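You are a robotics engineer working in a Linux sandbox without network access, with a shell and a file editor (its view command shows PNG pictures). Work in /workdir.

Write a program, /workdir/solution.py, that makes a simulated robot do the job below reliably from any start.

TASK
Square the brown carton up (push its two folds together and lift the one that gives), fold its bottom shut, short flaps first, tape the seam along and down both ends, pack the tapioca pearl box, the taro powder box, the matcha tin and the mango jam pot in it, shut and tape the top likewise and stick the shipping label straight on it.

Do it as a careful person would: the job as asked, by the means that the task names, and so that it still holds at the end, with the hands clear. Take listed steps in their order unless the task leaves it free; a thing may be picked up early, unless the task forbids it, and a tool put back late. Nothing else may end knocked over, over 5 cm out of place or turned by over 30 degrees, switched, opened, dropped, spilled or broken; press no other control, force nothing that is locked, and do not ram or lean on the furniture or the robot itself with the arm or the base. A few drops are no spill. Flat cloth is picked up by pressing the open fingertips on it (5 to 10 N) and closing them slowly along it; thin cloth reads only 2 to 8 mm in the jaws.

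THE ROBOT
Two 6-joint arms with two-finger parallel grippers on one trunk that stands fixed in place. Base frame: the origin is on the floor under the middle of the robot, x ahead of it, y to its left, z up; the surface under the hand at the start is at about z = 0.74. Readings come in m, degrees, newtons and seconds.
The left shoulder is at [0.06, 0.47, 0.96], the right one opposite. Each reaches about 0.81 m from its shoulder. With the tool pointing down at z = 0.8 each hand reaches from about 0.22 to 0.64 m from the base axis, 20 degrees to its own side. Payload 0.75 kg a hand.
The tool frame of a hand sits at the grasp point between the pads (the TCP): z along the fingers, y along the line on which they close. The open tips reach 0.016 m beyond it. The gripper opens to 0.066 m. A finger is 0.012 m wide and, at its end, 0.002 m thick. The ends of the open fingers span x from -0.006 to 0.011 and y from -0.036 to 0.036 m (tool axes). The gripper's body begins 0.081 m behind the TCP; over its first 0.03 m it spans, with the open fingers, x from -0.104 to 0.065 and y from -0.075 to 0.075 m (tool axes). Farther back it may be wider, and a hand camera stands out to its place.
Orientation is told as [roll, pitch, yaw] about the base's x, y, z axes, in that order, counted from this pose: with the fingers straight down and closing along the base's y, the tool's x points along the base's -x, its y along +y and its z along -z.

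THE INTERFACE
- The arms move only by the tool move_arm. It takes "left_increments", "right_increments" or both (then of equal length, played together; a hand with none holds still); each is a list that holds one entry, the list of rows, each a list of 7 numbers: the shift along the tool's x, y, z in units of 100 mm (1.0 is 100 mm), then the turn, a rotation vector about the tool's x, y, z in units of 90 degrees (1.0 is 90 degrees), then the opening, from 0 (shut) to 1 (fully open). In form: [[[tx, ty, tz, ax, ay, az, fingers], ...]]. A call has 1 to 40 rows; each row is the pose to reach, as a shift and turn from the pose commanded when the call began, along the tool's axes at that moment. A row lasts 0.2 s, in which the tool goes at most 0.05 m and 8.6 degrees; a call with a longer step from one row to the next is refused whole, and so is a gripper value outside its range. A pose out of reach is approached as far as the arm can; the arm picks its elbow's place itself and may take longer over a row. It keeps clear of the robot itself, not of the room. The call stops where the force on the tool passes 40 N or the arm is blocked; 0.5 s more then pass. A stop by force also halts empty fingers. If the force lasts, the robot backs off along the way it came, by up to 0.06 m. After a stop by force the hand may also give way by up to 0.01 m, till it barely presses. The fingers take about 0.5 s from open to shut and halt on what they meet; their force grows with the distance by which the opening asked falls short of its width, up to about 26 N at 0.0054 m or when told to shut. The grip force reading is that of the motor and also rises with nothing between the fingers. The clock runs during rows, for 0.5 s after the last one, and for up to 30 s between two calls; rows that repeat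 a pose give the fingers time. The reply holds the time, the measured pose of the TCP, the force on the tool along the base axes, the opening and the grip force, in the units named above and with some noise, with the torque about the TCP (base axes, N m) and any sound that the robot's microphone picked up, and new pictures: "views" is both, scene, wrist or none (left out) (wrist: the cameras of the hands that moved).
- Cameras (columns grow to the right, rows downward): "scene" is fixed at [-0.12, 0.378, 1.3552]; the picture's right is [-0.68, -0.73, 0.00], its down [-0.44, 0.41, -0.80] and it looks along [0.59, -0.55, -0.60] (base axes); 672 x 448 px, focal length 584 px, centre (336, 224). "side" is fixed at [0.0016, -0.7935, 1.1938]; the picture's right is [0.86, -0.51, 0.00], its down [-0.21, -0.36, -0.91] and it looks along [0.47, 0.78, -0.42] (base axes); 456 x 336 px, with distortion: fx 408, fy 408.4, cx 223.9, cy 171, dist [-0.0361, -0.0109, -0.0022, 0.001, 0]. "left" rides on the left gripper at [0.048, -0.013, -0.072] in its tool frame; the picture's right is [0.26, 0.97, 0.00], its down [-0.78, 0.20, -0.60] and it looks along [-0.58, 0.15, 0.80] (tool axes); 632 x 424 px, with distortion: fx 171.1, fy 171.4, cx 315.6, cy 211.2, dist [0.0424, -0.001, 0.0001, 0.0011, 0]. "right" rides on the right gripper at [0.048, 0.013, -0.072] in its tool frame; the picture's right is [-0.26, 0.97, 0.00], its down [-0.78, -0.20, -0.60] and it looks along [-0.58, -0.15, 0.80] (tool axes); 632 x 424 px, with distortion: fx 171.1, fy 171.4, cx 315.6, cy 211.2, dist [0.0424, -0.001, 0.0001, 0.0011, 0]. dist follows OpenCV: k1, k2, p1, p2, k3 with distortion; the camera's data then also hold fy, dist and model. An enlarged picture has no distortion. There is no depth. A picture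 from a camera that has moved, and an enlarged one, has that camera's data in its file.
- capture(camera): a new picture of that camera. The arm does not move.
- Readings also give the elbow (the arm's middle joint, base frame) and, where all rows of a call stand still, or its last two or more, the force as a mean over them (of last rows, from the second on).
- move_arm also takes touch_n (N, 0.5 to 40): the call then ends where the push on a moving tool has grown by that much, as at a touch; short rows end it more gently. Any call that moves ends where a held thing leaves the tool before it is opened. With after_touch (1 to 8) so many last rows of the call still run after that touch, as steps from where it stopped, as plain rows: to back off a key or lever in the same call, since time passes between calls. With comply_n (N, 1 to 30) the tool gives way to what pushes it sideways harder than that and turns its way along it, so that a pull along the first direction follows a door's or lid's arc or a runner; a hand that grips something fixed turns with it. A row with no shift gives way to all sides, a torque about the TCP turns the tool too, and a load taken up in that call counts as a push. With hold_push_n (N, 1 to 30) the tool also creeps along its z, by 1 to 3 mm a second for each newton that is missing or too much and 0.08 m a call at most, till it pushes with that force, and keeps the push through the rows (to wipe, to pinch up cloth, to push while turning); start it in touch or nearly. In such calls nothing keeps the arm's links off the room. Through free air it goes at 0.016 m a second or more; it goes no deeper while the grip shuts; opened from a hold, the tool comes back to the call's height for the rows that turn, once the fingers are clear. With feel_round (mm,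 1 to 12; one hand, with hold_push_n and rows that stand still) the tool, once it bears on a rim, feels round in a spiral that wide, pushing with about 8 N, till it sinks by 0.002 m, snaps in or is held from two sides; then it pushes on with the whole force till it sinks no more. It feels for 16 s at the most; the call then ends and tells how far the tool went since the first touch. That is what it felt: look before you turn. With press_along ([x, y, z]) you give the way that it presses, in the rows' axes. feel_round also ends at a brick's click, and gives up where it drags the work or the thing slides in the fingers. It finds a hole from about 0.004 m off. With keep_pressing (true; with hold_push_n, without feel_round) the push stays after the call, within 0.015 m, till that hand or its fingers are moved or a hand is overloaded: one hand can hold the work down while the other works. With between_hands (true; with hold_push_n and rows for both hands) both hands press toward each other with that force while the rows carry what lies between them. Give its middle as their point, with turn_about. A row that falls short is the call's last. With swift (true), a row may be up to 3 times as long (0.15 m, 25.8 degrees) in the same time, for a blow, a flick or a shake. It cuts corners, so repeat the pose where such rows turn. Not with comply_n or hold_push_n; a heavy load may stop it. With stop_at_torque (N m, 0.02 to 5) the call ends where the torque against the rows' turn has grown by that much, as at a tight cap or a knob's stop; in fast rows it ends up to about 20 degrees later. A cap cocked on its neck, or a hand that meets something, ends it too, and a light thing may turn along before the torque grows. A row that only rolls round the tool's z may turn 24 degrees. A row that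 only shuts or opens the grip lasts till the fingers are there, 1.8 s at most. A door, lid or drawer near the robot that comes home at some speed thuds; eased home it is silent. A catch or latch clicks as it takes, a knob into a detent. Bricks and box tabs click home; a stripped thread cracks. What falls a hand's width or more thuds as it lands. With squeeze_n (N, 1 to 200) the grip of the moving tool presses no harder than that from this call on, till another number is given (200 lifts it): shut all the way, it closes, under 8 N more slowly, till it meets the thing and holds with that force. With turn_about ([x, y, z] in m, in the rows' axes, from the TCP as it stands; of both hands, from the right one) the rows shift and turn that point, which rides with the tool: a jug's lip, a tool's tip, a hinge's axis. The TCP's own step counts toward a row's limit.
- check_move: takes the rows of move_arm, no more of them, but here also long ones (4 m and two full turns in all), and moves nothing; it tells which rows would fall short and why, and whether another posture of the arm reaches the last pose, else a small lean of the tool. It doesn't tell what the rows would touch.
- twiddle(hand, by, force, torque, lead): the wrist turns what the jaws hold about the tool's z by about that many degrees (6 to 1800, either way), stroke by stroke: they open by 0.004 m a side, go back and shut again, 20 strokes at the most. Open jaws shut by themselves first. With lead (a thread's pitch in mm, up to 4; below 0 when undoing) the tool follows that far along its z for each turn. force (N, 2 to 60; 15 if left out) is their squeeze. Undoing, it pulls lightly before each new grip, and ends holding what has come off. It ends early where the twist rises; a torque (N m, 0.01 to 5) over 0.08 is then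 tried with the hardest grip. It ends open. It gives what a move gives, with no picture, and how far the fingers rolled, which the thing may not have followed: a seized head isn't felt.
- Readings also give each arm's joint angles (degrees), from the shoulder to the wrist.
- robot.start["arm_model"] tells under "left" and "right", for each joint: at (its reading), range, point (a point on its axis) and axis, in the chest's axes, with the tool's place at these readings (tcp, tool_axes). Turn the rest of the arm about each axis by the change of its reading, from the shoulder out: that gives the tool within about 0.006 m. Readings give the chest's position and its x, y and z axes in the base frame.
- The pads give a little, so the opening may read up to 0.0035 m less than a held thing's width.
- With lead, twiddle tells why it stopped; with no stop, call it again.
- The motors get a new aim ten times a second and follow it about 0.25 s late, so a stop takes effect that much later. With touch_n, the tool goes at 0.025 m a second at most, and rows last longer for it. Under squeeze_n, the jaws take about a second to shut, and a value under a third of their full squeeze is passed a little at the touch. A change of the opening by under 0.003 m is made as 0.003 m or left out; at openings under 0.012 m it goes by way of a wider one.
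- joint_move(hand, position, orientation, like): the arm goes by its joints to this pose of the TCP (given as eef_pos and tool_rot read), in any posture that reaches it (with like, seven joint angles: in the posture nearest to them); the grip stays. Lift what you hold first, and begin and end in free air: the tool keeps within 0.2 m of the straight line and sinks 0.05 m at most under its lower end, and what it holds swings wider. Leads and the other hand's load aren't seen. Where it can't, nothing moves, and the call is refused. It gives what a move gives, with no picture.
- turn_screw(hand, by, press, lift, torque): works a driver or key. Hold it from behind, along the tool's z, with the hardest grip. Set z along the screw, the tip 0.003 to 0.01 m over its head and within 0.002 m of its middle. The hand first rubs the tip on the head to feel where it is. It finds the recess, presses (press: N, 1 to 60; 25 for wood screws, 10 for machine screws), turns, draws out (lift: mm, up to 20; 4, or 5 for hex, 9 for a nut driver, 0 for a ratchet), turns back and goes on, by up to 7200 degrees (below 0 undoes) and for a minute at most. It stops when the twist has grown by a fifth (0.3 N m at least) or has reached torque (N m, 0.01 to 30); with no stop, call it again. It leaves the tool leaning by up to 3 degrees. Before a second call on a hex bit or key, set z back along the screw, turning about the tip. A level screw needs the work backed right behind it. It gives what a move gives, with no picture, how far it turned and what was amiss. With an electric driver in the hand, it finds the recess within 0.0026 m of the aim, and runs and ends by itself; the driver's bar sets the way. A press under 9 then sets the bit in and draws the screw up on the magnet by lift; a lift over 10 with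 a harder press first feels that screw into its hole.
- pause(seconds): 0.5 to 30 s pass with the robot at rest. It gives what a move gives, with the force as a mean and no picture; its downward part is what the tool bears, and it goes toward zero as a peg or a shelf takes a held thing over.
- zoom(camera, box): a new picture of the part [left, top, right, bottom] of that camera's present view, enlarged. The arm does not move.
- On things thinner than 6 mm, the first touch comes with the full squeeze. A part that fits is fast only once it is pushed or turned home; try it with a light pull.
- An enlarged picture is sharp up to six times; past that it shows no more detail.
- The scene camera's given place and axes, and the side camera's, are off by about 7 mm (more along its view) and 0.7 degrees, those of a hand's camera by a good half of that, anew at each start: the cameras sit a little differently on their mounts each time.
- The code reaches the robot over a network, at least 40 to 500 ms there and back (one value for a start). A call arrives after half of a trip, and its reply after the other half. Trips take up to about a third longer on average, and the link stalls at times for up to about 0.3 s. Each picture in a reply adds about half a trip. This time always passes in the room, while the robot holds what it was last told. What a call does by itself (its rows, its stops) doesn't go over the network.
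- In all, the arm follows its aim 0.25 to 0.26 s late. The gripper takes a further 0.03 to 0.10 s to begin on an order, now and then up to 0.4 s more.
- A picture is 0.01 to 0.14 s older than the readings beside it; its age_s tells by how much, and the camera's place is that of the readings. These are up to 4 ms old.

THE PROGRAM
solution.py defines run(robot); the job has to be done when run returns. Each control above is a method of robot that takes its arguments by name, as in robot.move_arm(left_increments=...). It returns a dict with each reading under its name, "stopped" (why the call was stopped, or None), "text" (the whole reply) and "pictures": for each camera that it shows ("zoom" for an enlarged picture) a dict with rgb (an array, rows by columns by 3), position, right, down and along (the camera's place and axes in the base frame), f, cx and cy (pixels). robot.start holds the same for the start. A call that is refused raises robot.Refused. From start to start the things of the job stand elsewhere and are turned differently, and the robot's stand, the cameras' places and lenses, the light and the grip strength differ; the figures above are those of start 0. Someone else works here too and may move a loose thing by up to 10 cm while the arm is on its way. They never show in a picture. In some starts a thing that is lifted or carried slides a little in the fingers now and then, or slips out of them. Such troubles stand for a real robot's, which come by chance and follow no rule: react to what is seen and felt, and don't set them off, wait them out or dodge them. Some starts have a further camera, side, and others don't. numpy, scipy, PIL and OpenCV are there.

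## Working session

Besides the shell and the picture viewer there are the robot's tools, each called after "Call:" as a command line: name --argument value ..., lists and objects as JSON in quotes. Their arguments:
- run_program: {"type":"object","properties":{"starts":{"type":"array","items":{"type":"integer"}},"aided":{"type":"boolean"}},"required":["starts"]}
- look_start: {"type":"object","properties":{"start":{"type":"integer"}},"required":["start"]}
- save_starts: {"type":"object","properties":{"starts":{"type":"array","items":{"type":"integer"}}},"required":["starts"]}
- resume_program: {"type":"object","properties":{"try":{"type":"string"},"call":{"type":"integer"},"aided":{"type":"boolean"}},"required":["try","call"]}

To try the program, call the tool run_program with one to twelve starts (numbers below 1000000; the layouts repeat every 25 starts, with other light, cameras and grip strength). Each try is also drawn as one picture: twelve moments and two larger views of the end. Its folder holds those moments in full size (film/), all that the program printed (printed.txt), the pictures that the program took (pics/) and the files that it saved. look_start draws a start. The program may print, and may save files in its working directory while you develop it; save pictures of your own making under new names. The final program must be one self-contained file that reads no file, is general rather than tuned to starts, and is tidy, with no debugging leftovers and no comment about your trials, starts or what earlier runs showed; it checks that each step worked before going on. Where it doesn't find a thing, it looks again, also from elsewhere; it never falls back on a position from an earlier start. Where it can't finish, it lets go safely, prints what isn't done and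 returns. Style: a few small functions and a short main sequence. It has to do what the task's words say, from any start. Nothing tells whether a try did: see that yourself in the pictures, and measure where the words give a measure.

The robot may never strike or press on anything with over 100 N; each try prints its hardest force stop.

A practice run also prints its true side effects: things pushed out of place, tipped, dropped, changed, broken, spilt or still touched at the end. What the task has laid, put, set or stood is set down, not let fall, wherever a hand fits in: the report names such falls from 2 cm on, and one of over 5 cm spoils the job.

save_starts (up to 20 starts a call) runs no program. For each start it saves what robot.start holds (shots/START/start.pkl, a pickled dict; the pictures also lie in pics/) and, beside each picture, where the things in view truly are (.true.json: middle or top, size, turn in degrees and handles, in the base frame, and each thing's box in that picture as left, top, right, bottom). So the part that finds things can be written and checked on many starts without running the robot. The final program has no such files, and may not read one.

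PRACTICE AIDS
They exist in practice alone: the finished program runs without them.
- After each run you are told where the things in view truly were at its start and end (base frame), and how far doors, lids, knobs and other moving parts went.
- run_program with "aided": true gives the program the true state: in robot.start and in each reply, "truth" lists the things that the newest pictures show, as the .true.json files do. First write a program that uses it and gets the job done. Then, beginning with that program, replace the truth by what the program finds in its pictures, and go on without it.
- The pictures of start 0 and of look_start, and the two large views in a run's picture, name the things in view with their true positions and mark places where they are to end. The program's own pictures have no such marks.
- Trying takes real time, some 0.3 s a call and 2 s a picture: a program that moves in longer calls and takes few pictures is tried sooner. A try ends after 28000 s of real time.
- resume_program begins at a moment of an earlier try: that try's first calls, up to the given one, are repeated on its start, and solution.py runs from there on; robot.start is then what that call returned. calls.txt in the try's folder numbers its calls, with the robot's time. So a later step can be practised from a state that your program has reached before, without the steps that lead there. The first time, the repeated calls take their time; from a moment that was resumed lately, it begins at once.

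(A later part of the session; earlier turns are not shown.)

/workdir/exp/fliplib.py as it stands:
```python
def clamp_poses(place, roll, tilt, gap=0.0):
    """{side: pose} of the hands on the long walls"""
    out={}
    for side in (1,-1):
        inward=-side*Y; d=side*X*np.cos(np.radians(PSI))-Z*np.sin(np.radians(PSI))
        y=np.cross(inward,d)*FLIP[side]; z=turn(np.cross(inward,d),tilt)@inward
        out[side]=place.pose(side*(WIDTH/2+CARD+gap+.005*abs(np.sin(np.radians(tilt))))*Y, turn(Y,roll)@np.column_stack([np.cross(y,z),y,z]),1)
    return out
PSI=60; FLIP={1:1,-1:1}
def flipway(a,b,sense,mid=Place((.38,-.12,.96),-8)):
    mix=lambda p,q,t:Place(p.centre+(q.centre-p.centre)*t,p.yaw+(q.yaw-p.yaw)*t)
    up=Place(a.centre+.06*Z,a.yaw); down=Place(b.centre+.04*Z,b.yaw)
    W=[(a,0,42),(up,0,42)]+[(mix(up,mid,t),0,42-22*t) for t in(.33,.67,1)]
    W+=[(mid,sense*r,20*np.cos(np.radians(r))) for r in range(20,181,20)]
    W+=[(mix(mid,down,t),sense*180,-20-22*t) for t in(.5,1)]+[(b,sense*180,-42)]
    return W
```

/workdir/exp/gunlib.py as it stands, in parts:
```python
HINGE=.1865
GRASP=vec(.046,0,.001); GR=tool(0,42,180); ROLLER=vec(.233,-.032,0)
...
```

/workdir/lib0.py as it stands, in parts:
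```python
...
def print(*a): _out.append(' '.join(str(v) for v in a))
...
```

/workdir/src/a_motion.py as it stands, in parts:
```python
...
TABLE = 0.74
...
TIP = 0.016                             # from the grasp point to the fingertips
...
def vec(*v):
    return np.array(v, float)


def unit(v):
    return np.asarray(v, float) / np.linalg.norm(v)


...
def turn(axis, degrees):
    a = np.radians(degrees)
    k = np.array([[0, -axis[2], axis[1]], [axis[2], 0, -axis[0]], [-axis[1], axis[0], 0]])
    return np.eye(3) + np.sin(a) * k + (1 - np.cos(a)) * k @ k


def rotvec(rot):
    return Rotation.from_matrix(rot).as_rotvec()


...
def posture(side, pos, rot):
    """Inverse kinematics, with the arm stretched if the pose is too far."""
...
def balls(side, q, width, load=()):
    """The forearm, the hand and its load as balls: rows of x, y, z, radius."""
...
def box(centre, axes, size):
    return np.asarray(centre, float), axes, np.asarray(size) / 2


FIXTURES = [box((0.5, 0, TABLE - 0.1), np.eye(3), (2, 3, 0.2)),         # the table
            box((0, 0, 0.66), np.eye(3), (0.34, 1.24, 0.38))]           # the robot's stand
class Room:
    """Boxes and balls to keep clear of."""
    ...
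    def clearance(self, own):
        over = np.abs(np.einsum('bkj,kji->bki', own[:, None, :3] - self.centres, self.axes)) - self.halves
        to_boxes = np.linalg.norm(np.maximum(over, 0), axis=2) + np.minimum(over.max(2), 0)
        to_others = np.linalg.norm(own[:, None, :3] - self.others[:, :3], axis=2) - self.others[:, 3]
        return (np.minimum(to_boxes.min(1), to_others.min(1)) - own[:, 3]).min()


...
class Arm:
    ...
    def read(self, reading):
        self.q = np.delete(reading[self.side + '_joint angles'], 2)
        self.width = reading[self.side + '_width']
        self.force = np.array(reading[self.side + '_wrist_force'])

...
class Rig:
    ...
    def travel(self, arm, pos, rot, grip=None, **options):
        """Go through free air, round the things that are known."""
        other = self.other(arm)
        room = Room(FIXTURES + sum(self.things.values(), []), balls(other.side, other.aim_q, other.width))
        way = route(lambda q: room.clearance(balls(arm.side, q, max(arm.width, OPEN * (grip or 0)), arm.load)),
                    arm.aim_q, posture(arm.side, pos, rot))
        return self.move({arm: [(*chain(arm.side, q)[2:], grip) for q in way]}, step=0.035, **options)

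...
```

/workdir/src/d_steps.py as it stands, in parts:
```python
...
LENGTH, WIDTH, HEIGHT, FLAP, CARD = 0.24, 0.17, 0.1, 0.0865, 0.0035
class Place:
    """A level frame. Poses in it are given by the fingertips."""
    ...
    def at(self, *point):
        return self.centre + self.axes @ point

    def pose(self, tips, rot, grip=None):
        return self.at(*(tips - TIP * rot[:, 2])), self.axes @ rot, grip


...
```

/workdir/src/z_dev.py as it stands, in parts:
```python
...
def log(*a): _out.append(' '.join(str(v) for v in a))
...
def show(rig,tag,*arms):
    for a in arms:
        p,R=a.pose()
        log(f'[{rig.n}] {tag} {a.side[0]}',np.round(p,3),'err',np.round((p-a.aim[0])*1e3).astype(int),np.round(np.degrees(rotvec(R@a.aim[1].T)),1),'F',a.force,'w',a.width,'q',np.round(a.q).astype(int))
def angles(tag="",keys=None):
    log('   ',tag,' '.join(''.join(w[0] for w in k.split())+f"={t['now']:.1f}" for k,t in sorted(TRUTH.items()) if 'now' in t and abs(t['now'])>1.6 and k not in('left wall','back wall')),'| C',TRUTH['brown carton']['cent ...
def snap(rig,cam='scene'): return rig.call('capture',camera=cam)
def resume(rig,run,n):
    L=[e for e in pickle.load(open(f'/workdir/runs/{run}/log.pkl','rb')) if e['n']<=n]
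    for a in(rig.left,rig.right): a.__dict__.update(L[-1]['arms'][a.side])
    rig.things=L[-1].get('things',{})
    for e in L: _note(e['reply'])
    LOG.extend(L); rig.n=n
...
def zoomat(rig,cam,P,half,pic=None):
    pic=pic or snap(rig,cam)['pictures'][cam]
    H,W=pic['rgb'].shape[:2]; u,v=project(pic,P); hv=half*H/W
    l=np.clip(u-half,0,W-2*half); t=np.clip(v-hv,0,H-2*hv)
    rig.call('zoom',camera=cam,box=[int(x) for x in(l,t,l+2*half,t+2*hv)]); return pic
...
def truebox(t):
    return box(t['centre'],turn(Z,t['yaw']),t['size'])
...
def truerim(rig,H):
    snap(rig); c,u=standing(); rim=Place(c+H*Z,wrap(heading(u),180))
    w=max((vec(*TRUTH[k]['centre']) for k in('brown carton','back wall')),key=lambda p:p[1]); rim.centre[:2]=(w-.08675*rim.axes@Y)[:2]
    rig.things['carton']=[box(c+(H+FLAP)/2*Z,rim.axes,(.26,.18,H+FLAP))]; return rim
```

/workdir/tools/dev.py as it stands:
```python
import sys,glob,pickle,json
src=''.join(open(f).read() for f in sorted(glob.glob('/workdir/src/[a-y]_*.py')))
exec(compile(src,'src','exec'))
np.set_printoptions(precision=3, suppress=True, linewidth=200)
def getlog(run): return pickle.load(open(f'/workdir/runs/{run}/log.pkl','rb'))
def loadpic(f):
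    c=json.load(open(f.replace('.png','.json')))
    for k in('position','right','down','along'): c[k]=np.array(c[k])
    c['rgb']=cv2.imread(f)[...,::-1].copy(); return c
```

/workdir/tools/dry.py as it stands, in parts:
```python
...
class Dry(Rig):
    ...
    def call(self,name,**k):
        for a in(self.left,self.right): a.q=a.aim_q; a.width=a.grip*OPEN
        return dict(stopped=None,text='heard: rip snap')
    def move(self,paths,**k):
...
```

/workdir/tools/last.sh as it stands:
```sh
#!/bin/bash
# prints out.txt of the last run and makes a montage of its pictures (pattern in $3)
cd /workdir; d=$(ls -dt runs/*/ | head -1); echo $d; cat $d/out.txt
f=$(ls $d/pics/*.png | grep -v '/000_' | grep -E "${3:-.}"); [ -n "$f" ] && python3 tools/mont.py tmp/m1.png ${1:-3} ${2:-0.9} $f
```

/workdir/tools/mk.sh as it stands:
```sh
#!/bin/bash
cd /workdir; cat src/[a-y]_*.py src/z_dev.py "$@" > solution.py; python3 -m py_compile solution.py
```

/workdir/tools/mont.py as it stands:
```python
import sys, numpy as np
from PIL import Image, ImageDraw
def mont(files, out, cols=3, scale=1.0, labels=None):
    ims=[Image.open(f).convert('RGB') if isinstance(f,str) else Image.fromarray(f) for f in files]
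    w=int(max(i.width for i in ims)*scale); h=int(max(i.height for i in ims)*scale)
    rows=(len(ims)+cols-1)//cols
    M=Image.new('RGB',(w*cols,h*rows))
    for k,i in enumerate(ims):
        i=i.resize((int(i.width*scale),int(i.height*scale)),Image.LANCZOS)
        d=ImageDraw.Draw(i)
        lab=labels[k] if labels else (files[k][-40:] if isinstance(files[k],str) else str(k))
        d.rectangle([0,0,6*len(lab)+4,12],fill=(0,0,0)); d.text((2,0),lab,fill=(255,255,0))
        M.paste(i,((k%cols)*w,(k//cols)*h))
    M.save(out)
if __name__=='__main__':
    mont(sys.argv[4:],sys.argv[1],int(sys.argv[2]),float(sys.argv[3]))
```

```bash
cd /workdir && cat > tmp/d2.py <<'E'
exec(open('/workdir/tools/dry.py').read()); exec(open('/workdir/exp/fliplib.py').read())
a=Place((.35,-.15,.84),-37); 
for yaw in(-10,-25):
 b=Place((.36,-.23,.83),yaw)
 for PSI in(50,60,75,90):
    for side,name in((1,'left'),(-1,'right')):
        Q=np.array([posture(name,*clamp_poses(*w)[side][:2]) for w in flipway(a,b,1)])
        far=np.array([[9,9,9,0.]]); tab=[round(1e3*Room(FIXTURES,far).clearance(np.delete(balls(name,q,.066),range(7,13),0))) for q in Q[[0,-1]]]
        print(yaw,PSI,name,round(min(map(margin,Q))),'q2',Q[[0,4,-1],2].round(),'q4',Q[:,4].round(),np.abs(np.diff(Q,axis=0)).max().round(),tab)
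E
python3 tmp/d2.py
```

```text
-10 50 left 4 q2 [ 74. 100.  79.] q4 [44. 46. 44. 43. 43. 47. 56. 63. 67. 67. 63. 55. 46. 43. 26.  9. 10.] 32.0 [90, 72]
-10 50 right 30 q2 [148. 124. 121.] q4 [54. 52. 60. 68. 76. 83. 87. 88. 85. 78. 70. 66. 69. 76. 79. 79. 75.] 28.0 [55, 72]
-10 60 left 10 q2 [67. 97. 74.] q4 [50. 53. 49. 46. 44. 50. 59. 65. 67. 66. 61. 52. 45. 44. 28. 17. 15.] 39.0 [99, 73]
-10 60 right 27 q2 [151. 126. 126.] q4 [46. 43. 53. 63. 72. 80. 85. 87. 85. 78. 70. 64. 66. 72. 73. 73. 68.] 28.0 [52, 73]
-10 75 left 12 q2 [50. 93. 65.] q4 [64. 68. 59. 52. 48. 56. 63. 68. 68. 65. 58. 50. 45. 48. 36. 33. 30.] 32.0 [101, 75]
-10 75 right 22 q2 [154. 129. 133.] q4 [33. 27. 41. 55. 67. 74. 81. 84. 84. 79. 70. 63. 62. 67. 66. 63. 59.] 34.0 [48, 75]
-10 90 left -9 q2 [11. 88. 52.] q4 [87. 91. 72. 61. 53. 61. 68. 70. 69. 64. 57. 49. 47. 53. 47. 49. 46.] 40.0 [102, 76]
-10 90 right 5 q2 [156. 133. 141.] q4 [25. 10. 29. 47. 62. 69. 77. 81. 83. 80. 72. 63. 59. 62. 58. 53. 50.] 43.0 [42, 76]
-25 50 left 4 q2 [ 74. 100.  65.] q4 [44. 46. 44. 43. 43. 47. 56. 63. 67. 67. 63. 55. 46. 43. 34. 28. 27.] 32.0 [90, 72]
-25 50 right 30 q2 [148. 124. 136.] q4 [54. 52. 60. 68. 76. 83. 87. 88. 85. 78. 70. 66. 69. 76. 73. 69. 66.] 28.0 [55, 68]
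-25 60 left 14 q2 [67. 97. 57.] q4 [50. 53. 49. 46. 44. 50. 59. 65. 67. 66. 61. 52. 45. 44. 37. 37. 35.] 32.0 [99, 73]
-25 60 right 27 q2 [151. 126. 141.] q4 [46. 43. 53. 63. 72. 80. 85. 87. 85. 78. 70. 64. 66. 72. 68. 62. 59.] 28.0 [52, 65]
-25 75 left 6 q2 [50. 93. 39.] q4 [64. 68. 59. 52. 48. 56. 63. 68. 68. 65. 58. 50. 45. 48. 46. 56. 52.] 35.0 [101, 75]
-25 75 right 22 q2 [154. 129. 147.] q4 [33. 27. 41. 55. 67. 74. 81. 84. 84. 79. 70. 63. 62. 67. 60. 52. 49.] 34.0 [48, 61]
-25 90 left -9 q2 [11. 88. 11.] q4 [87. 91. 72. 61. 53. 61. 68. 70. 69. 64. 57. 49. 47. 53. 57. 76. 73.] 51.0 [102, 75]
-25 90 right 5 q2 [156. 133. 154.] q4 [25. 10. 29. 47. 62. 69. 77. 81. 83. 80. 72. 63. 59. 62. 52. 41. 41.] 43.0 [42, 57]
```

```bash
cd /workdir && cat > exp/e25.py <<'E'
def main(rig):
    resume(rig,'058_start9',188); L,R=rig.left,rig.right
    L.push=0*Z; rig.go(L,L.aim[0]+.06*Z)
    G=turn(Z,10); p=vec(.325,-.549,.769)+G@GRASP; Rm=G@GR
    rig.travel(R,p+.11*Z,Rm); rig.go(R,p+.04*Z,step=.012); R.weight=(0,X); rig.go(R,p,step=.008)
    rig.go(R,grip=.8); rig.go(R,p+.1*Z); R.load=[]; R.point=TIP*Z; snap(rig,'right'); log(TRUTH['red tape gun'])
    rig.things['gun']=[truebox(TRUTH['red tape gun'])]
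    rim=truerim(rig,HINGE+CARD); rig.things['carton']=[box(rim.at(0,0,-.095),rim.axes,(.247,.177,.19))]
    a=Place(rim.at(0,0,-.09),rim.yaw); b=Place((.36,-.24,TABLE+.09),-20); arms={1:L,-1:R}
    for s in arms: rig.travel(arms[s],*clamp_poses(a,0,42,.03)[s])
    def go(place,roll,tilt,gap=0,force=7,**k):
        P=clamp_poses(place,roll,tilt,gap)
        for s in arms: arms[s].push=place.axes@Y*-s*force
        rig.move({arms[s]:[P[s]] for s in arms},**k)
    go(a,0,42,0,0,step=.008); angles('touch')
    for i,w in enumerate(flipway(a,b,1)):
        go(*w,step=.015)
        if i in(0,4,7,9,13,16): snap(rig); angles(i); show(rig,i,L,R)
    go(b,180,-42,0,0); go(b,180,-42,.03,0); snap(rig); angles('free'); log(TRUTH['inside'])
E
tools/mk.sh exp/gunlib.py exp/fliplib.py exp/e25.py
```

```text
(no output)
```

Call:
resume_program --try "058_start9" --call 188 --aided true

```text
start 9: the program ran to its end; ended at 482 s after 34 calls; force stops 0; side effects: parcel back is still touched; parcel right top is still touched; parcel front top is still touched; picture: runs/059_start9/film.png
truly, at the start (base frame, m): brown carton middle [0.39, -0.105, 0.742], turned -90.0 degrees; tapioca pearl box middle [0.25, 0.088, 0.76], turned -162.0 degrees; brown carton inside top [0.345, -0.105, 0.828], turned -90.0 degrees; taro powder box middle [0.399, 0.269, 0.758], turned 6.0 degrees; matcha tin middle [0.445, 0.09, 0.76], turned -90.0 degrees; mango jam pot middle [0.379, 0.181, 0.76], turned -120.0 degrees; shipping label middle [0.555, 0.14, 0.815], turned -90.0 degrees; brown carton left bottom flap middle [0.3, -0.07, 0.749], turned to 0.0 degrees (shut 90.0, open 0.0); brown carton front bottom flap middle [0.296, -0.105, 0.742], turned to 0.0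 degrees (shut 90.0, open 0.0); brown carton left wall middle [0.39, -0.07, 0.749], turned to 2.0 degrees (shut 90.0, open 0.0); label feeder middle [0.581, 0.14, 0.777], turned -90.0 degrees; brown carton back bottom flap middle [0.296, -0.275, 0.752], turned to 0.0 degrees (shut 90.0, open 0.0); brown carton left top flap middle [0.48, -0.07, 0.749], turned to 0.0 degrees (shut 90.0, open 0.0); brown carton back wall middle [0.39, -0.275, 0.752], turned to 178.0 degrees (shut 90.0, open 0.0); brown carton front top flap middle [0.484, -0.105, 0.742], turned to 0.0 degrees (shut 90.0, open 0.0); brown carton right bottom flap middle [0.3, -0.31, 0.745], turned to -0.0 degrees (shut 90.0, open 0.0)
truly, at the end (base frame, m): brown carton middle [0.291, -0.131, 0.918], turned -179.0 degrees; tapioca pearl box middle [0.25, 0.088, 0.76], turned -162.0 degrees; brown carton inside top [0.291, -0.225, 0.946], turned -179.0 degrees; taro powder box middle [0.399, 0.269, 0.758], turned 6.0 degrees; matcha tin middle [0.445, 0.09, 0.76], turned -90.0 degrees; mango jam pot middle [0.379, 0.181, 0.76], turned -120.0 degrees; shipping label middle [0.555, 0.14, 0.815], turned -90.0 degrees; brown carton back wall middle [0.295, -0.302, 0.886], turned to 90.2 degrees (shut 90.0, open 0.0); brown carton back bottom flap middle [0.291, -0.269, 0.944], turned to 89.8 degrees (shut 90.0, open 0.0); brown carton back top flap middle [0.3, -0.284, 0.794], turned to 1.4 degrees (shut 90.0, open 0.0); brown carton left top flap middle [0.419, -0.199, 0.821], turned to 1.2 degrees (shut 90.0, open 0.0); brown carton left wall middle [0.415, -0.216, 0.909], turned to 89.8 degrees (shut 90.0, open 0.0); brown carton left bottom flap middle [0.369, -0.225, 0.953], turned to 89.9 degrees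 (shut 90.0, open 0.0); brown carton front top flap middle [0.297, -0.114, 0.826], turned to 0.3 degrees (shut 90.0, open 0.0); brown carton right bottom flap middle [0.212, -0.226, 0.943], turned to 89.9 degrees (shut 90.0, open 0.0); brown carton front bottom flap middle [0.289, -0.183, 0.96], turned to 90.2 degrees (shut 90.0, open 0.0)
truly, parts that move: brown carton left bottom flap turns from 90 (shut) to 0 (open) degrees: 0 at the start, 0 to 90 on the way, 89.9 at the end; brown carton front bottom flap turns from 90 (shut) to 0 (open) degrees: 0 at the start, 0 to 90.3 on the way, 90.2 at the end; brown carton left wall turns from 90 (shut) to 0 (open) degrees: 2 at the start, 2 to 89.8 on the way, 89.8 at the end; brown carton back bottom flap turns from 90 (shut) to 0 (open) degrees: 0 at the start, 0 to 90.3 on the way, 89.8 at the end; brown carton left top flap turns from 90 (shut) to 0 (open) degrees: 0 at the start, 0 to 1.6 on the way, 1.2 at the end; brown carton back wall turns from 90 (shut) to 0 (open) degrees: 178 at the start, 90.2 to 178 on the way, 90.2 at the end; brown carton front top flap turns from 90 (shut) to 0 (open) degrees: 0 at the start, -0.8 to 1.5 on the way, 0.3 at the end; brown carton right bottom flap turns from 90 (shut) to 0 (open) degrees: -0 at the start, -0 to 90 on the way, 89.9 at the end
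```

```bash
cd /workdir && tools/last.sh 3 .7 scene | cut -c1-220
```

```text
runs/059_start9/
{'name': 'red tape gun', 'centre': [0.417, -0.517, 0.769], 'size': [0.307, 0.125, 0.058], 'yaw': 10.0, 'tilt': 0, 'foot_top_z': [0.74, 0.798], 'handles': [[0.328, -0.55, 0.769]]}
    touch bbf=90.0 btf=1.8 fbf=90.3 lbf=90.0 rbf=90.0 rw=89.8 | C [0.401, -0.085, 0.876] 143.0 90
    0 bbf=90.0 fbf=90.3 lbf=90.0 rbf=90.0 rw=89.8 | C [0.401, -0.086, 0.876] 143.0 90
[203] 0 l [ 0.407 -0.07   0.852] err [ 0 -2  3] [-0.3 -0.3 -0. ] F [4.5 5.2 0.9] w 0.0658 q [  44   51   66   68   49 -138]
[203] 0 r [ 0.291 -0.24   0.848] err [ 0  1 -1] [-0.   0.5 -0.2] F [-5.9 -5.7  2.4] w 0.0656 q [  21    9  151  106   46 -118]
    4 bbf=90.0 fbf=90.2 lbf=90.0 rbf=90.0 rw=89.8 | C [0.291, -0.025, 0.919] 176.0 88
[208] 4 l [ 0.389 -0.017  0.963] err [-3 -1 -1] [ 0.3 -0.7 -0.6] F [ 5.3  2.8 -2.3] w 0.066 q [  42   27   98  105   44 -159]
[208] 4 r [ 0.365 -0.222  0.962] err [-3  3 -2] [-0.3 -0.1  0.9] F [-3.4 -6.   1. ] w 0.0658 q [  11   11  126   81   73 -103]
    7 bbf=89.9 fbf=90.2 lbf=90.0 rbf=90.0 rw=89.8 | C [0.268, -0.042, 0.95] -176.0 90
[212] 7 l [ 0.386 -0.022  0.964] err [-10  -6   1] [-0.2 -1.  -1.5] F [-3.   8.4  1.6] w 0.066 q [ 38  37  86  99  65 -97]
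[212] 7 r [ 0.369 -0.226  0.958] err [ 1 -1 -2] [-0.2  0.  -0.1] F [ 2.  -7.1  0.4] w 0.0656 q [  9  21 128  94  87 -59]
    9 bbf=89.9 fbf=90.2 lbf=89.9 rbf=89.9 rw=89.8 | C [0.272, -0.033, 0.977] -180.0 92
[215] 9 l [ 0.394 -0.016  0.966] err [0 0 6] [-0.6 -2.5  0.1] F [ 5.3  2.  -1.6] w 0.066 q [ 38  37  95 119  66 -74]
[215] 9 r [ 0.366 -0.225  0.958] err [ 1 -2 -3] [-0.6 -0.7 -0.2] F [ 5.5 -4.5 -6.5] w 0.066 q [ 11  15 138 106  78 -24]
    13 bbf=89.8 fbf=90.2 lbf=89.9 rbf=89.9 rw=89.8 | C [0.241, -0.025, 0.988] -179.0 89
[220] 13 l [ 0.407 -0.01   0.981] err [15  6 17] [-1.5 -1.   2.1] F [4.5 5.5 4.1] w 0.0643 q [ 40  26  97 106  44  22]
[220] 13 r [ 0.362 -0.219  0.963] err [-6  6 -2] [ 0.1 -0.4  1.4] F [-5.5 -4.1  0.5] w 0.066 q [ 11  11 126  82  73  77]
[222] STOP stopped in row 6 (left hand): the arm was blocked (hand on something outside); the commanded pose is now the measured one
Traceback (most recent call last):
  File "solution.py", line 455, in run
    try: main(rig)
         ~~~~^^^^^
  File "solution.py", line 590, in main
    go(*w,step=.015)
    ~~^^^^^^^^^^^^^^
  File "solution.py", line 587, in go
    rig.move({arms[s]:[P[s]] for s in arms},**k)
    ~~~~~~~~^^^^^^^^^^^^^^^^^^^^^^^^^^^^^^^^^^^^
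  File "solution.py", line 511, in _devmove
    return must(r) if STRICT[0] and 'touch_n' not in k else r
           ~~~~^^^
  File "solution.py", line 493, in must
    if r['stopped'] or 'short by' in r['text']: raise Failed('stop')
                                                ^^^^^^^^^^^^^^^^^^^^
<run_path>.Failed: stop
```

View /workdir/tmp/m1.png

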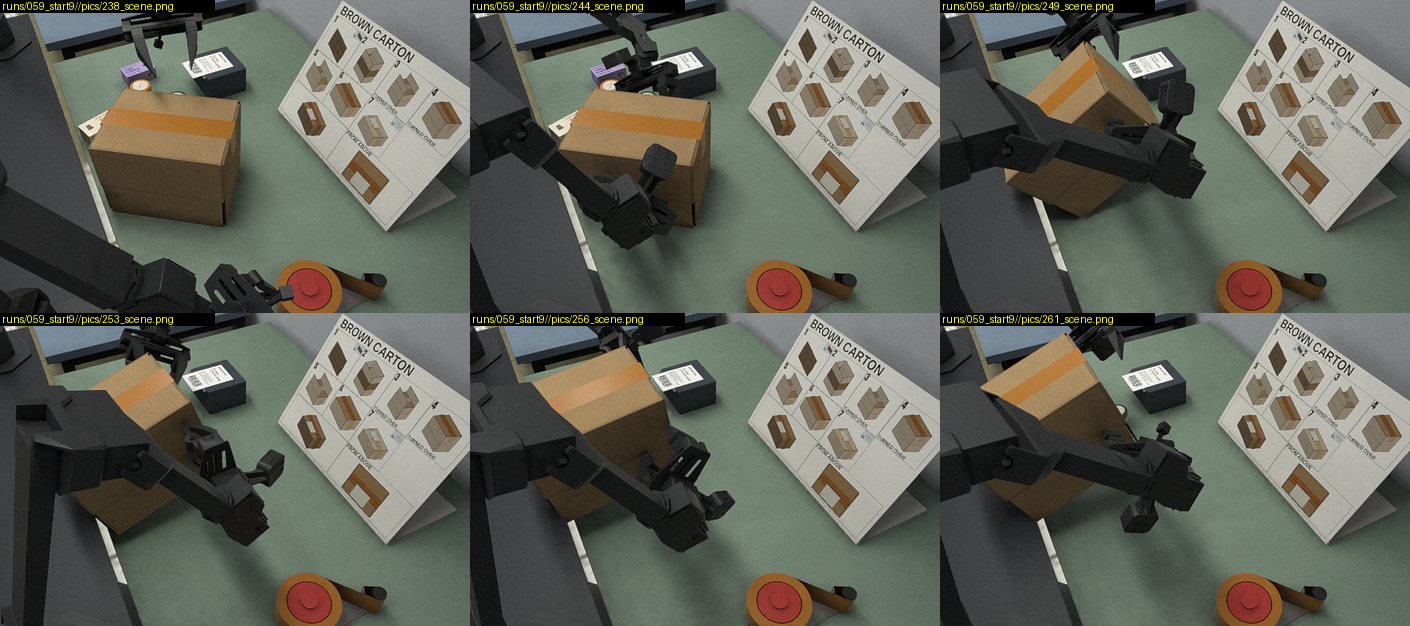

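```bash
cd /workdir && cat >> exp/fliplib.py <<'E'
def cartonpose():
    t=TRUTH; f,b,l,r=(vec(*t[k]['centre']) for k in('brown carton','back wall','left wall','right wall'))
    y=unit(f-b); x=unit(l-r); x=unit(x-y*(x@y)); return (f+b)/2,np.column_stack([x,y,np.cross(x,y)])
def tipsin(rig,tag):
    snap(rig); c,C=cartonpose(); o=[]
    for a in(rig.left,rig.right):
        p,Rm=a.pose(); o+=[np.round(C.T@(p+Rm@vec(0,s*.034,TIP)-c)*1e3).astype(int) for s in(-1,1)]+[np.round(C.T@a.force,1)]
    log(f'[{rig.n}]',tag,*o,'rot',np.round(np.degrees(rotvec(C))))
E
grep -n "" runs/059_start9/calls.txt | sed -n 196,204p
cat > exp/e26.py <<'E'
def main(rig):
    resume(rig,'059_start9',199); L,R=rig.left,rig.right
    rim=truerim(rig,HINGE+CARD)
    a=Place(rim.at(0,0,-.09),rim.yaw); b=Place((.36,-.24,TABLE+.09),-20); arms={1:L,-1:R}
    def go(place,roll,tilt,gap=0,force=12,**k):
        P=clamp_poses(place,roll,tilt,gap)
        for s in arms: arms[s].push=place.axes@Y*-s*force
        rig.move({arms[s]:[P[s]] for s in arms},**k)
    go(a,0,42,0,0,step=.008); tipsin(rig,'touch')
    for i,w in enumerate(flipway(a,b,1)):
        go(*w,step=.015); tipsin(rig,i)
    go(b,180,-42,0,0); go(b,180,-42,.03,0); snap(rig); angles('free'); log(TRUTH['inside'])
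E
tools/mk.sh exp/gunlib.py exp/fliplib.py exp/e26.py
```

```text
196:196 430.1 s capture
197:197 430.7 s capture
198:198 433.8 s move_arm
199:199 442.8 s move_arm
200:200 444.7 s move_arm
201:201 446.4 s move_arm
202:202 447.7 s move_arm
203:203 448.1 s capture
204:204 450.0 s move_arm
```

Call:
resume_program --try "059_start9" --call 199 --aided true

```text
start 9: the program ran to its end; ended at 487 s after 34 calls; force stops 1, the hardest at 55 N; side effects: parcel front bottom is still touched; picture: runs/060_start9/film.png
truly, at the start (base frame, m): brown carton middle [0.39, -0.105, 0.742], turned -90.0 degrees; tapioca pearl box middle [0.25, 0.088, 0.76], turned -162.0 degrees; brown carton inside top [0.345, -0.105, 0.828], turned -90.0 degrees; taro powder box middle [0.399, 0.269, 0.758], turned 6.0 degrees; matcha tin middle [0.445, 0.09, 0.76], turned -90.0 degrees; mango jam pot middle [0.379, 0.181, 0.76], turned -120.0 degrees; shipping label middle [0.555, 0.14, 0.815], turned -90.0 degrees; brown carton left bottom flap middle [0.3, -0.07, 0.749], turned to 0.0 degrees (shut 90.0, open 0.0); brown carton front bottom flap middle [0.296, -0.105, 0.742], turned to 0.0 degrees (shut 90.0, open 0.0); brown carton left wall middle [0.39, -0.07, 0.749], turned to 2.0 degrees (shut 90.0, open 0.0); label feeder middle [0.581, 0.14, 0.777], turned -90.0 degrees; brown carton back bottom flap middle [0.296, -0.275, 0.752], turned to 0.0 degrees (shut 90.0, open 0.0); brown carton left top flap middle [0.48, -0.07, 0.749], turned to 0.0 degrees (shut 90.0, open 0.0); brown carton back wall middle [0.39, -0.275, 0.752], turned to 178.0 degrees (shut 90.0, open 0.0); brown carton front top flap middle [0.484, -0.105, 0.742], turned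 to 0.0 degrees (shut 90.0, open 0.0); brown carton right bottom flap middle [0.3, -0.31, 0.745], turned to -0.0 degrees (shut 90.0, open 0.0)
truly, at the end (base frame, m): brown carton middle [0.299, -0.113, 0.876], turned -177.0 degrees; tapioca pearl box middle [0.25, 0.088, 0.76], turned -162.0 degrees; brown carton inside top [0.303, -0.199, 0.921], turned -177.0 degrees; taro powder box middle [0.399, 0.269, 0.758], turned 6.0 degrees; matcha tin middle [0.445, 0.09, 0.76], turned -90.0 degrees; mango jam pot middle [0.379, 0.181, 0.76], turned -120.0 degrees; shipping label middle [0.555, 0.14, 0.815], turned -90.0 degrees; brown carton front bottom flap middle [0.301, -0.156, 0.927], turned to 90.1 degrees (shut 90.0, open 0.0); brown carton back bottom flap middle [0.305, -0.243, 0.927], turned to 89.8 degrees (shut 90.0, open 0.0); brown carton left bottom flap middle [0.381, -0.195, 0.923], turned to 89.9 degrees (shut 90.0, open 0.0); brown carton back wall middle [0.307, -0.286, 0.876], turned to 90.4 degrees (shut 90.0, open 0.0); brown carton left wall middle [0.425, -0.193, 0.876], turned to 89.6 degrees (shut 90.0, open 0.0); brown carton right bottom flap middle [0.224, -0.204, 0.923], turned to 89.9 degrees (shut 90.0, open 0.0); brown carton back top flap middle [0.307, -0.282, 0.783], turned to 5.8 degrees (shut 90.0, open 0.0); brown carton front top flap middle [0.299, -0.112, 0.783], turned to -0.2 degrees (shut 90.0, open 0.0); brown carton right wall middle [0.181, -0.206, 0.876], turned to 89.6 degrees (shut 90.0, open 0.0)
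truly, parts that move: brown carton left bottom flap turns from 90 (shut) to 0 (open) degrees: 0 at the start, 0 to 90 on the way, 89.9 at the end; brown carton front bottom flap turns from 90 (shut) to 0 (open) degrees: 0 at the start, 0 to 90.3 on the way, 90.1 at the end; brown carton left wall turns from 90 (shut) to 0 (open) degrees: 2 at the start, 2 to 89.8 on the way, 89.6 at the end; brown carton back bottom flap turns from 90 (shut) to 0 (open) degrees: 0 at the start, 0 to 90 on the way, 89.8 at the end; brown carton left top flap turns from 90 (shut) to 0 (open) degrees: 0 at the start, 0 to 1 on the way, 1 at the end; brown carton back wall turns from 90 (shut) to 0 (open) degrees: 178 at the start, 90.2 to 178 on the way, 90.4 at the end; brown carton front top flap turns from 90 (shut) to 0 (open) degrees: 0 at the start, -2.7 to 2.1 on the way, -0.2 at the end; brown carton right bottom flap turns from 90 (shut) to 0 (open) degrees: -0 at the start, -0 to 90 on the way, 89.9 at the end
```

```bash
cd /workdir && tools/last.sh 5 .42 scene | cut -c1-220 | head -24
```

```text
runs/060_start9/
[202] touch [-28  92 -52] [ 30  92 -18] [-5.8  1.4  1.3] [ 31 -92 -55] [-28 -92 -21] [-0.9 -2.5  2.2] rot [  0.  -0. -37.]
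[204] 0 [-29  91 -51] [ 29  91 -17] [-2.1 13.3  0.5] [ 31 -90 -56] [-28 -90 -22] [  0.2 -13.5   1. ] rot [ -0.   0. -37.]
[206] 1 [  6  92 -34] [ 74  92 -27] [ 0.  10.4 -2. ] [ 64 -89 -56] [ 23 -89  -1] [ -1.7 -11.1  -5.1] rot [ -8. -22. -37.]
[208] 2 [ 20  91 -30] [ 88  92 -30] [ 4.9 10.5 -6.2] [ 74 -89 -58] [ 40 -89   1] [ -1.1 -15.2   1.9] rot [ -6. -29. -28.]
[210] 3 [ 43  90 -29] [110  91 -35] [ 3.2 10.6 -4.6] [ 93 -89 -61] [ 65 -88   1] [ -1.8 -12.2   1.6] rot [ -5. -35. -18.]
[212] 4 [ 19 100  69] [ 75  82 103] [ 3.5 -4.7 -1.9] [ 64 -54  69] [  6 -43 102] [-3.4 -0.4  0.2] rot [0. 0. 6.]
[214] 5 [ 20 104  80] [84 83 92] [-3.5  2.3  1. ] [ 61 -53  63] [ 17 -45 114] [-2.6 -0.3  3.6] rot [0. 0. 6.]
[216] 6 [ 24 100  93] [88 80 81] [-3.5  3.9  0.2] [ 65 -56  64] [ 39 -53 127] [ 5.6  0.5 11.7] rot [0. 0. 6.]
[218] 7 [ 33  95 105] [89 77 71] [-4.   2.9  0. ] [ 62 -62  60] [ 60 -64 128] [ 7.8 -2.2 13.5] rot [0. 0. 6.]
[220] 8 [ 40  87 111] [83 78 59] [ 0.8 -1.1  1.5] [ 59 -65  61] [ 79 -69 126] [ 6.2 -2.2  5.4] rot [0. 0. 0.]
[222] 9 [ 56  87 120] [80 82 56] [ 4.8 -1.3 -1. ] [ 43 -63  63] [ 85 -69 116] [ 5.6 -1.9  0.4] rot [0. 0. 0.]
[224] 10 [ 65  84 119] [65 83 51] [ 4.3 -2.  -2.3] [ 27 -57  68] [ 85 -62 103] [ 3.   0.9 -4.2] rot [0. 0. 0.]
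[226] 11 [ 70  80 117] [47 84 53] [ 3.1 -3.6 -3.3] [ 23 -55  81] [ 90 -62  94] [ 0.9  0.5 -3.9] rot [0. 0. 0.]
[228] 12 [ 80  77 115] [38 86 62] [ 0.2  0.1 -3.1] [ 25 -57  92] [ 91 -64  80] [-2.1 -0.5  0.6] rot [0. 0. 0.]
[230] 13 [ 87  75 106] [30 87 72] [ 0.   0.9 -1.8] [ 29 -56 102] [ 87 -62  68] [-3.3 -0.7  0.2] rot [0. 0. 0.]
[232] 14 [79 49 87] [22 64 54] [-5.1 13.5 16. ] [ 21 -73  79] [ 82 -85  50] [ 5.5  1.4 16.1] rot [1. 0. 0.]
[233] STOP stopped in row 4 (right hand): the force on the tool passed its limit at 55 N (the readings are from after the stop); the commanded pose is now the me
Traceback (most recent call last):
  File "solution.py", line 455, in run
    try: main(rig)
         ~~~~^^^^^
  File "solution.py", line 592, in main
    go(*w,step=.015); tipsin(rig,i)
```

```bash
cd /workdir && for r in 023 024 025; do echo == $r; cut -c1-170 runs/${r}_start9/out.txt | tail -16; done; python3 tools/mont.py tmp/m1.png 3 .7 $(ls runs/060_start9/pics/*scene.png | sed -n 3,8p)
```

```text
== 023
    45 bbf=0.0 btf=0.0 bw=136.5 fbf=-0.1 ftf=0.1 lbf=0.0 ltf=0.0 lw=43.5 rbf=1.1 rtf=-0.0 rw=43.5 | C [0.46, -0.084, 0.742] -86.0 0
    120 bbf=0.0 btf=-1.1 bw=60.1 fbf=0.6 ftf=0.1 lbf=0.0 ltf=0.0 lw=43.5 rbf=2.2 rtf=-0.0 rw=119.9 | C [0.46, -0.085, 0.742] -87.0 1
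    60 bbf=0.0 btf=-1.1 bw=118.8 fbf=-0.1 ftf=0.1 lbf=0.0 ltf=0.0 lw=61.2 rbf=1.4 rtf=-0.0 rw=61.2 | C [0.46, -0.085, 0.742] -87.0 0
    120 bbf=0.0 btf=-1.9 bw=59.6 fbf=-0.0 ftf=0.1 lbf=0.0 ltf=0.0 lw=61.2 rbf=2.3 rtf=-0.0 rw=120.4 | C [0.46, -0.085, 0.742] -87.0 0
    60 bbf=0.0 btf=-1.2 bw=112.1 fbf=-0.1 ftf=0.1 lbf=0.0 ltf=0.0 lw=67.9 rbf=1.4 rtf=-0.0 rw=67.9 | C [0.461, -0.086, 0.742] -87.0 0
    135 bbf=-1.2 btf=-9.1 bw=45.0 fbf=0.4 ftf=0.1 lbf=0.0 ltf=0.0 lw=67.9 rbf=0.6 rtf=-0.0 rw=135.0 | C [0.457, -0.095, 0.748] -90.0 3
    70 bbf=-1.2 btf=-1.1 bw=97.4 fbf=-0.1 ftf=0.1 lbf=0.0 ltf=0.0 lw=82.6 rbf=0.4 rtf=-0.0 rw=82.6 | C [0.458, -0.096, 0.742] -90.0 0
== 024
    75 bbf=0.0 btf=-1.1 bw=105.0 fbf=-0.1 ftf=0.1 lbf=0.0 ltf=0.0 lw=75.0 rbf=1.5 rtf=-0.0 rw=75.0 | C [0.47, -0.112, 0.742] -85.0 0
    free bbf=0.0 btf=-1.1 bw=107.2 fbf=-0.0 ftf=0.1 lbf=0.0 ltf=0.0 lw=72.8 rbf=1.4 rtf=-0.0 rw=72.8 | C [0.465, -0.109, 0.742] -86.0 0
plan right [24.  9.] min [  -3.   24.   98.   63.   66. -138.] max [  7.  46. 101.  89.  96. -32.] step 6.0
plan left [21. 21.] min [  27.   23.   88.   75.   42. -141.] max [ 35.  49. 102. 120.  72. -37.] step 11.0
[48] clamp l [0.448 0.023 0.839] err [-7 -8  2] [ 0.1 -0.5 -0.9] F [-3.2  3.6  1.8] w 0.0658 q [  35   42   91   93   42 -125]
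[48] clamp r [ 0.47  -0.24   0.836] err [-5  9 -1] [-0.2  0.4  0.8] F [-0.3 -2.7  0.7] w 0.066 q [   8   37  101   69   66 -132]
     bbf=-1.0 btf=-1.1 bw=122.9 fbf=0.1 ftf=0.1 lbf=0.0 ltf=1.2 lw=57.1 rbf=1.3 rtf=-0.0 rw=57.1 | C [0.485, -0.078, 0.762] -85.0 10
     bbf=-0.7 btf=-0.9 bw=109.2 fbf=0.1 ftf=0.1 lbf=0.0 ltf=1.3 lw=70.8 rbf=1.2 rtf=-0.0 rw=70.8 | C [0.484, -0.055, 0.742] -84.0 0
     bbf=-0.7 btf=-0.9 bw=118.1 fbf=0.1 ftf=0.1 lbf=0.0 ltf=1.3 lw=61.9 rbf=1.2 rtf=-0.0 rw=61.9 | C [0.481, -0.04, 0.742] -93.0 0
[53] rolled l [0.44  0.018 0.936] err [-15 -12  -2] [-0.2  0.3 -2. ] F [0.  0.4 1.4] w 0.0658 q [ 33  40  96 121  66 -54]
[53] rolled r [ 0.467 -0.235  0.938] err [-8 12 -1] [0.4 0.5 1.8] F [-2.2 -0.7  2.5] w 0.0658 q [  5  37 101  88  91 -47]
[54] down l [0.442 0.017 0.881] err [-13 -13   2] [-0.1 -0.  -1.9] F [-3.2  2.5  2.3] w 0.0658 q [ 33  48  93 123  68 -60]
[54] down r [ 0.488 -0.268  0.89 ] err [ 14 -20  12] [ 1.5 -0.  -2.6] F [ -3.5 -12.6  10.5] w 0.0639 q [  1  45  98  88  92 -53]
     bbf=-0.7 btf=-0.9 bw=142.7 fbf=0.2 ftf=0.1 lbf=0.0 ltf=1.3 lw=37.3 rbf=1.2 rtf=-0.0 rw=37.3 | C [0.492, -0.015, 0.742] -90.0 0
     bbf=-0.7 btf=-0.9 bw=141.9 fbf=0.2 ftf=0.1 lbf=0.0 ltf=1.6 lw=38.1 rbf=1.2 rtf=-0.0 rw=38.1 | C [0.491, -0.015, 0.742] -91.0 0
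{'name': 'brown carton', 'centre': [0.491, -0.015, 0.742], 'size': [0.24, 0.101, 0.004], 'yaw': -91.0, 'tilt': 0, 'foot_top_z': [0.74, 0.743]} {'name': 'brown carton insi
== 025
  File "solution.py", line 298, in main
    L.push=0*Z; rig.move({L:[(L.aim[0]+.01*Z,None,None),(L.aim[0]-.01*v+.06*Z,None,None),(L.aim[0]-.07*v+.1*Z,None,None)],R:[(R.aim[0]+.02*u,None,None),(R.aim[0]+.04*u+.0
                ~~~~~~~~^^^^^^^^^^^^^^^^^^^^^^^^^^^^^^^^^^^^^^^^^^^^^^^^^^^^^^^^^^^^^^^^^^^^^^^^^^^^^^^^^^^^^^^^^^^^^^^^^^^^^^^^^^^^^^^^^^^^^^^^^^^^^^^^^^^^^^^^^^^^^^^^^^
  File "solution.py", line 201, in move
    reply = self.call('move_arm', **increments, **options)
  File "solution.py", line 236, in _devcall
    r=_call(self,name,**k); _note(r); self.n=getattr(self,'n',0)+1
  File "solution.py", line 162, in call
    reply = getattr(self.robot, name)(**arguments)
           ~~~~~~~~~~~~^^
Refused: row 1 steps farther than a row can; nothing moved
```

View /workdir/tmp/m1.png

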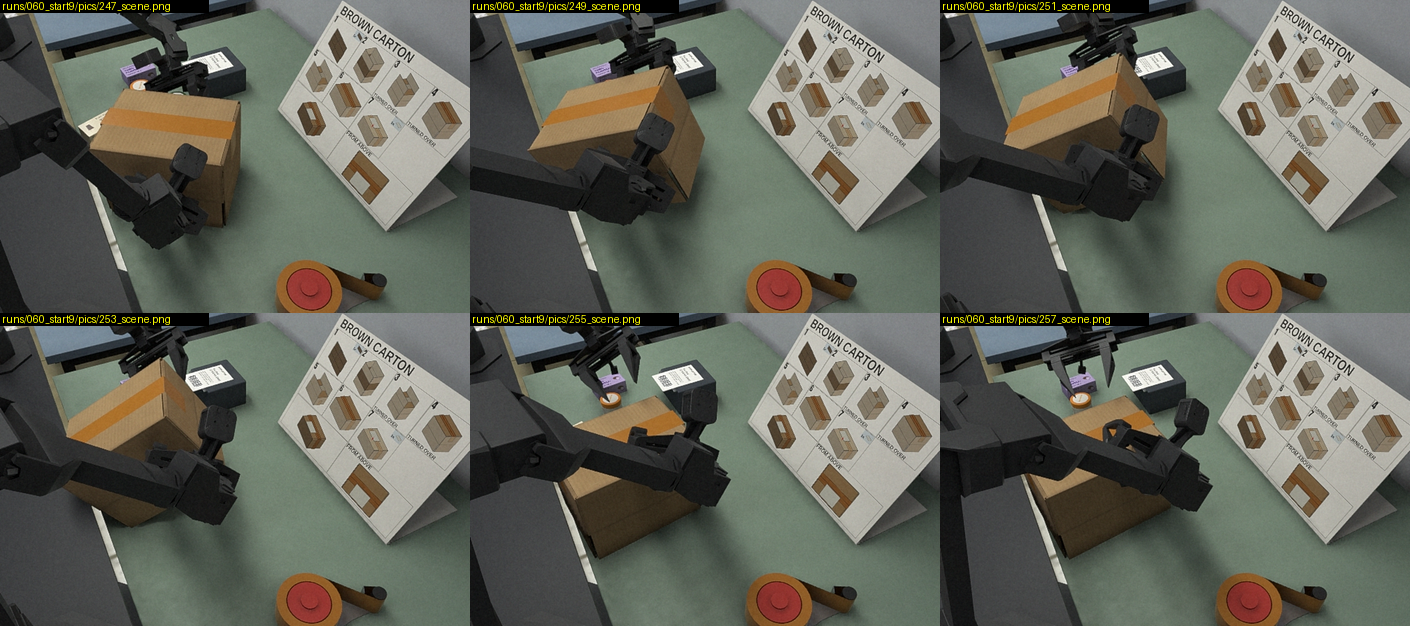

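```bash
cd /workdir && cat > exp/e27.py <<'E'
def main(rig):
    global PSI
    resume(rig,'059_start9',199); L,R=rig.left,rig.right
    rim=truerim(rig,HINGE+CARD)
    a=Place(rim.at(0,0,-.07),rim.yaw); arms={1:L,-1:R}
    def go(place,roll,tilt,gap=0,force=10,**k):
        P=clamp_poses(place,roll,tilt,gap)
        for s in arms: arms[s].push=place.axes@Y*-s*force
        rig.move({arms[s]:[P[s]] for s in arms},**k)
    go(a,0,42,0,0,step=.008); tipsin(rig,'touch'); go(a,0,42); tipsin(rig,'clamp')
    rig.call('pause',seconds=5); tipsin(rig,'5s')
    go(Place(a.at(.02,0,0),a.yaw),0,42,step=.004); tipsin(rig,'a+20')
    for z in(.005,.01,.015,.02):
        go(Place(a.at(.02,0,z),a.yaw),0,42,step=.003); tipsin(rig,z)
    rig.call('pause',seconds=5); tipsin(rig,'5s'); log(TRUTH['brown carton'])
    zoomat(rig,'side',a.centre,110)
E
tools/mk.sh exp/gunlib.py exp/fliplib.py exp/e27.py
```

```text
(no output)
```

Call:
resume_program --try "059_start9" --call 199 --aided true

```text
start 9: the program ran to its end; ended at 473 s after 21 calls; force stops 0; side effects: parcel is still touched; parcel back is still touched; picture: runs/061_start9/film.png
truly, at the start (base frame, m): brown carton middle [0.39, -0.105, 0.742], turned -90.0 degrees; tapioca pearl box middle [0.25, 0.088, 0.76], turned -162.0 degrees; brown carton inside top [0.345, -0.105, 0.828], turned -90.0 degrees; taro powder box middle [0.399, 0.269, 0.758], turned 6.0 degrees; matcha tin middle [0.445, 0.09, 0.76], turned -90.0 degrees; mango jam pot middle [0.379, 0.181, 0.76], turned -120.0 degrees; shipping label middle [0.555, 0.14, 0.815], turned -90.0 degrees; brown carton left bottom flap middle [0.3, -0.07, 0.749], turned to 0.0 degrees (shut 90.0, open 0.0); brown carton front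 bottom flap middle [0.296, -0.105, 0.742], turned to 0.0 degrees (shut 90.0, open 0.0); brown carton left wall middle [0.39, -0.07, 0.749], turned to 2.0 degrees (shut 90.0, open 0.0); label feeder middle [0.581, 0.14, 0.777], turned -90.0 degrees; brown carton back bottom flap middle [0.296, -0.275, 0.752], turned to 0.0 degrees (shut 90.0, open 0.0); brown carton left top flap middle [0.48, -0.07, 0.749], turned to 0.0 degrees (shut 90.0, open 0.0); brown carton back wall middle [0.39, -0.275, 0.752], turned to 178.0 degrees (shut 90.0, open 0.0); brown carton front top flap middle [0.484, -0.105, 0.742], turned to 0.0 degrees (shut 90.0, open 0.0); brown carton right bottom flap middle [0.3, -0.31, 0.745], turned to -0.0 degrees (shut 90.0, open 0.0)
truly, at the end (base frame, m): brown carton middle [0.401, -0.087, 0.877], turned 143.0 degrees; tapioca pearl box middle [0.25, 0.088, 0.76], turned -162.0 degrees; brown carton inside top [0.348, -0.156, 0.921], turned 143.0 degrees; taro powder box middle [0.399, 0.269, 0.758], turned 6.0 degrees; matcha tin middle [0.445, 0.09, 0.76], turned -90.0 degrees; mango jam pot middle [0.379, 0.181, 0.76], turned -120.0 degrees; shipping label middle [0.555, 0.14, 0.815], turned -90.0 degrees; brown carton back wall middle [0.295, -0.225, 0.876], turned to 90.3 degrees (shut 90.0, open 0.0); brown carton front bottom flap middle [0.375, -0.121, 0.927], turned to 90.2 degrees (shut 90.0, open 0.0); brown carton back bottom flap middle [0.321, -0.19, 0.927], turned to 89.9 degrees (shut 90.0, open 0.0); brown carton front top flap middle [0.4, -0.087, 0.783], turned to 1.2 degrees (shut 90.0, open 0.0); brown carton back top flap middle [0.296, -0.224, 0.783], turned to 0.4 degrees (shut 90.0, open 0.0); brown carton left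 bottom flap middle [0.411, -0.203, 0.923], turned to 89.9 degrees (shut 90.0, open 0.0); brown carton left wall middle [0.445, -0.229, 0.877], turned to 89.7 degrees (shut 90.0, open 0.0); brown carton right bottom flap middle [0.285, -0.108, 0.923], turned to 89.9 degrees (shut 90.0, open 0.0); brown carton right wall middle [0.251, -0.082, 0.877], turned to 89.7 degrees (shut 90.0, open 0.0)
truly, parts that move: brown carton left bottom flap turns from 90 (shut) to 0 (open) degrees: 0 at the start, 0 to 90 on the way, 89.9 at the end; brown carton front bottom flap turns from 90 (shut) to 0 (open) degrees: 0 at the start, 0 to 90.3 on the way, 90.2 at the end; brown carton left wall turns from 90 (shut) to 0 (open) degrees: 2 at the start, 2 to 89.8 on the way, 89.7 at the end; brown carton back bottom flap turns from 90 (shut) to 0 (open) degrees: 0 at the start, 0 to 90 on the way, 89.9 at the end; brown carton left top flap turns from 90 (shut) to 0 (open) degrees: 0 at the start, 0 to 1 on the way, 0.9 at the end; brown carton back wall turns from 90 (shut) to 0 (open) degrees: 178 at the start, 90.2 to 178 on the way, 90.3 at the end; brown carton front top flap turns from 90 (shut) to 0 (open) degrees: 0 at the start, 0 to 1.5 on the way, 1.2 at the end; brown carton right bottom flap turns from 90 (shut) to 0 (open) degrees: -0 at the start, -0 to 90 on the way, 89.9 at the end
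```

```bash
cd /workdir && tools/last.sh 1 1 zoom | cut -c1-220 | head -24
```

```text
runs/061_start9/
[202] touch [-29  94 -35] [29 93 -2] [ 1.5  0.4 -2.8] [ 31 -92 -32] [-28 -91   2] [ 0.4 -0.5 -2.9] rot [  0.  -0. -37.]
[204] clamp [-28  91 -32] [31 91  2] [ 7.6 11.2 -2.4] [ 32 -91 -30] [-27 -90   4] [  2.3 -11.3  -0.7] rot [  0.  -0. -37.]
[206] 5s [-28  91 -31] [31 92  3] [ 2.3  9.9 -1.6] [ 32 -90 -30] [-27 -90   4] [  0.  -10.1  -1.2] rot [  0.  -0. -37.]
[208] a+20 [-13  91 -33] [46 91  1] [-6.9 12.   1.2] [ 47 -90 -36] [-12 -90  -1] [ -2.9 -13.4   1.3] rot [  1.  -0. -37.]
[210] 0.005 [-13  91 -29] [47 91  5] [-3.4 12.  -1.4] [ 48 -90 -28] [-10 -90   7] [ -0.2 -10.5  -3.9] rot [  0.  -0. -38.]
[212] 0.01 [-12  92 -26] [48 92  8] [ 4.9  8.9 -2.4] [ 49 -90 -22] [ -9 -90  13] [-0.6 -9.6 -4.4] rot [  1.  -0. -38.]
[214] 0.015 [-12  91 -19] [47 91 15] [ 2.7  8.7 -2.4] [ 51 -90 -16] [ -8 -90  18] [-0.6 -9.9 -4.2] rot [  0.  -0. -38.]
[216] 0.02 [-13  91 -15] [46 91 18] [ 2.4  9.6 -3.4] [ 50 -90 -12] [ -8 -90  23] [-0.1 -9.6 -4.5] rot [  0.  -0. -38.]
[218] 5s [-11  92 -12] [48 92 22] [ 3.5 10.1 -1.7] [ 51 -89 -10] [ -8 -89  24] [-0.4 -9.7 -2. ] rot [  0.  -0. -38.]
{'name': 'brown carton', 'centre': [0.401, -0.087, 0.877], 'size': [0.24, 0.101, 0.004], 'yaw': 143.0, 'tilt': 90, 'foot_top_z': [0.826, 0.927]}
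```

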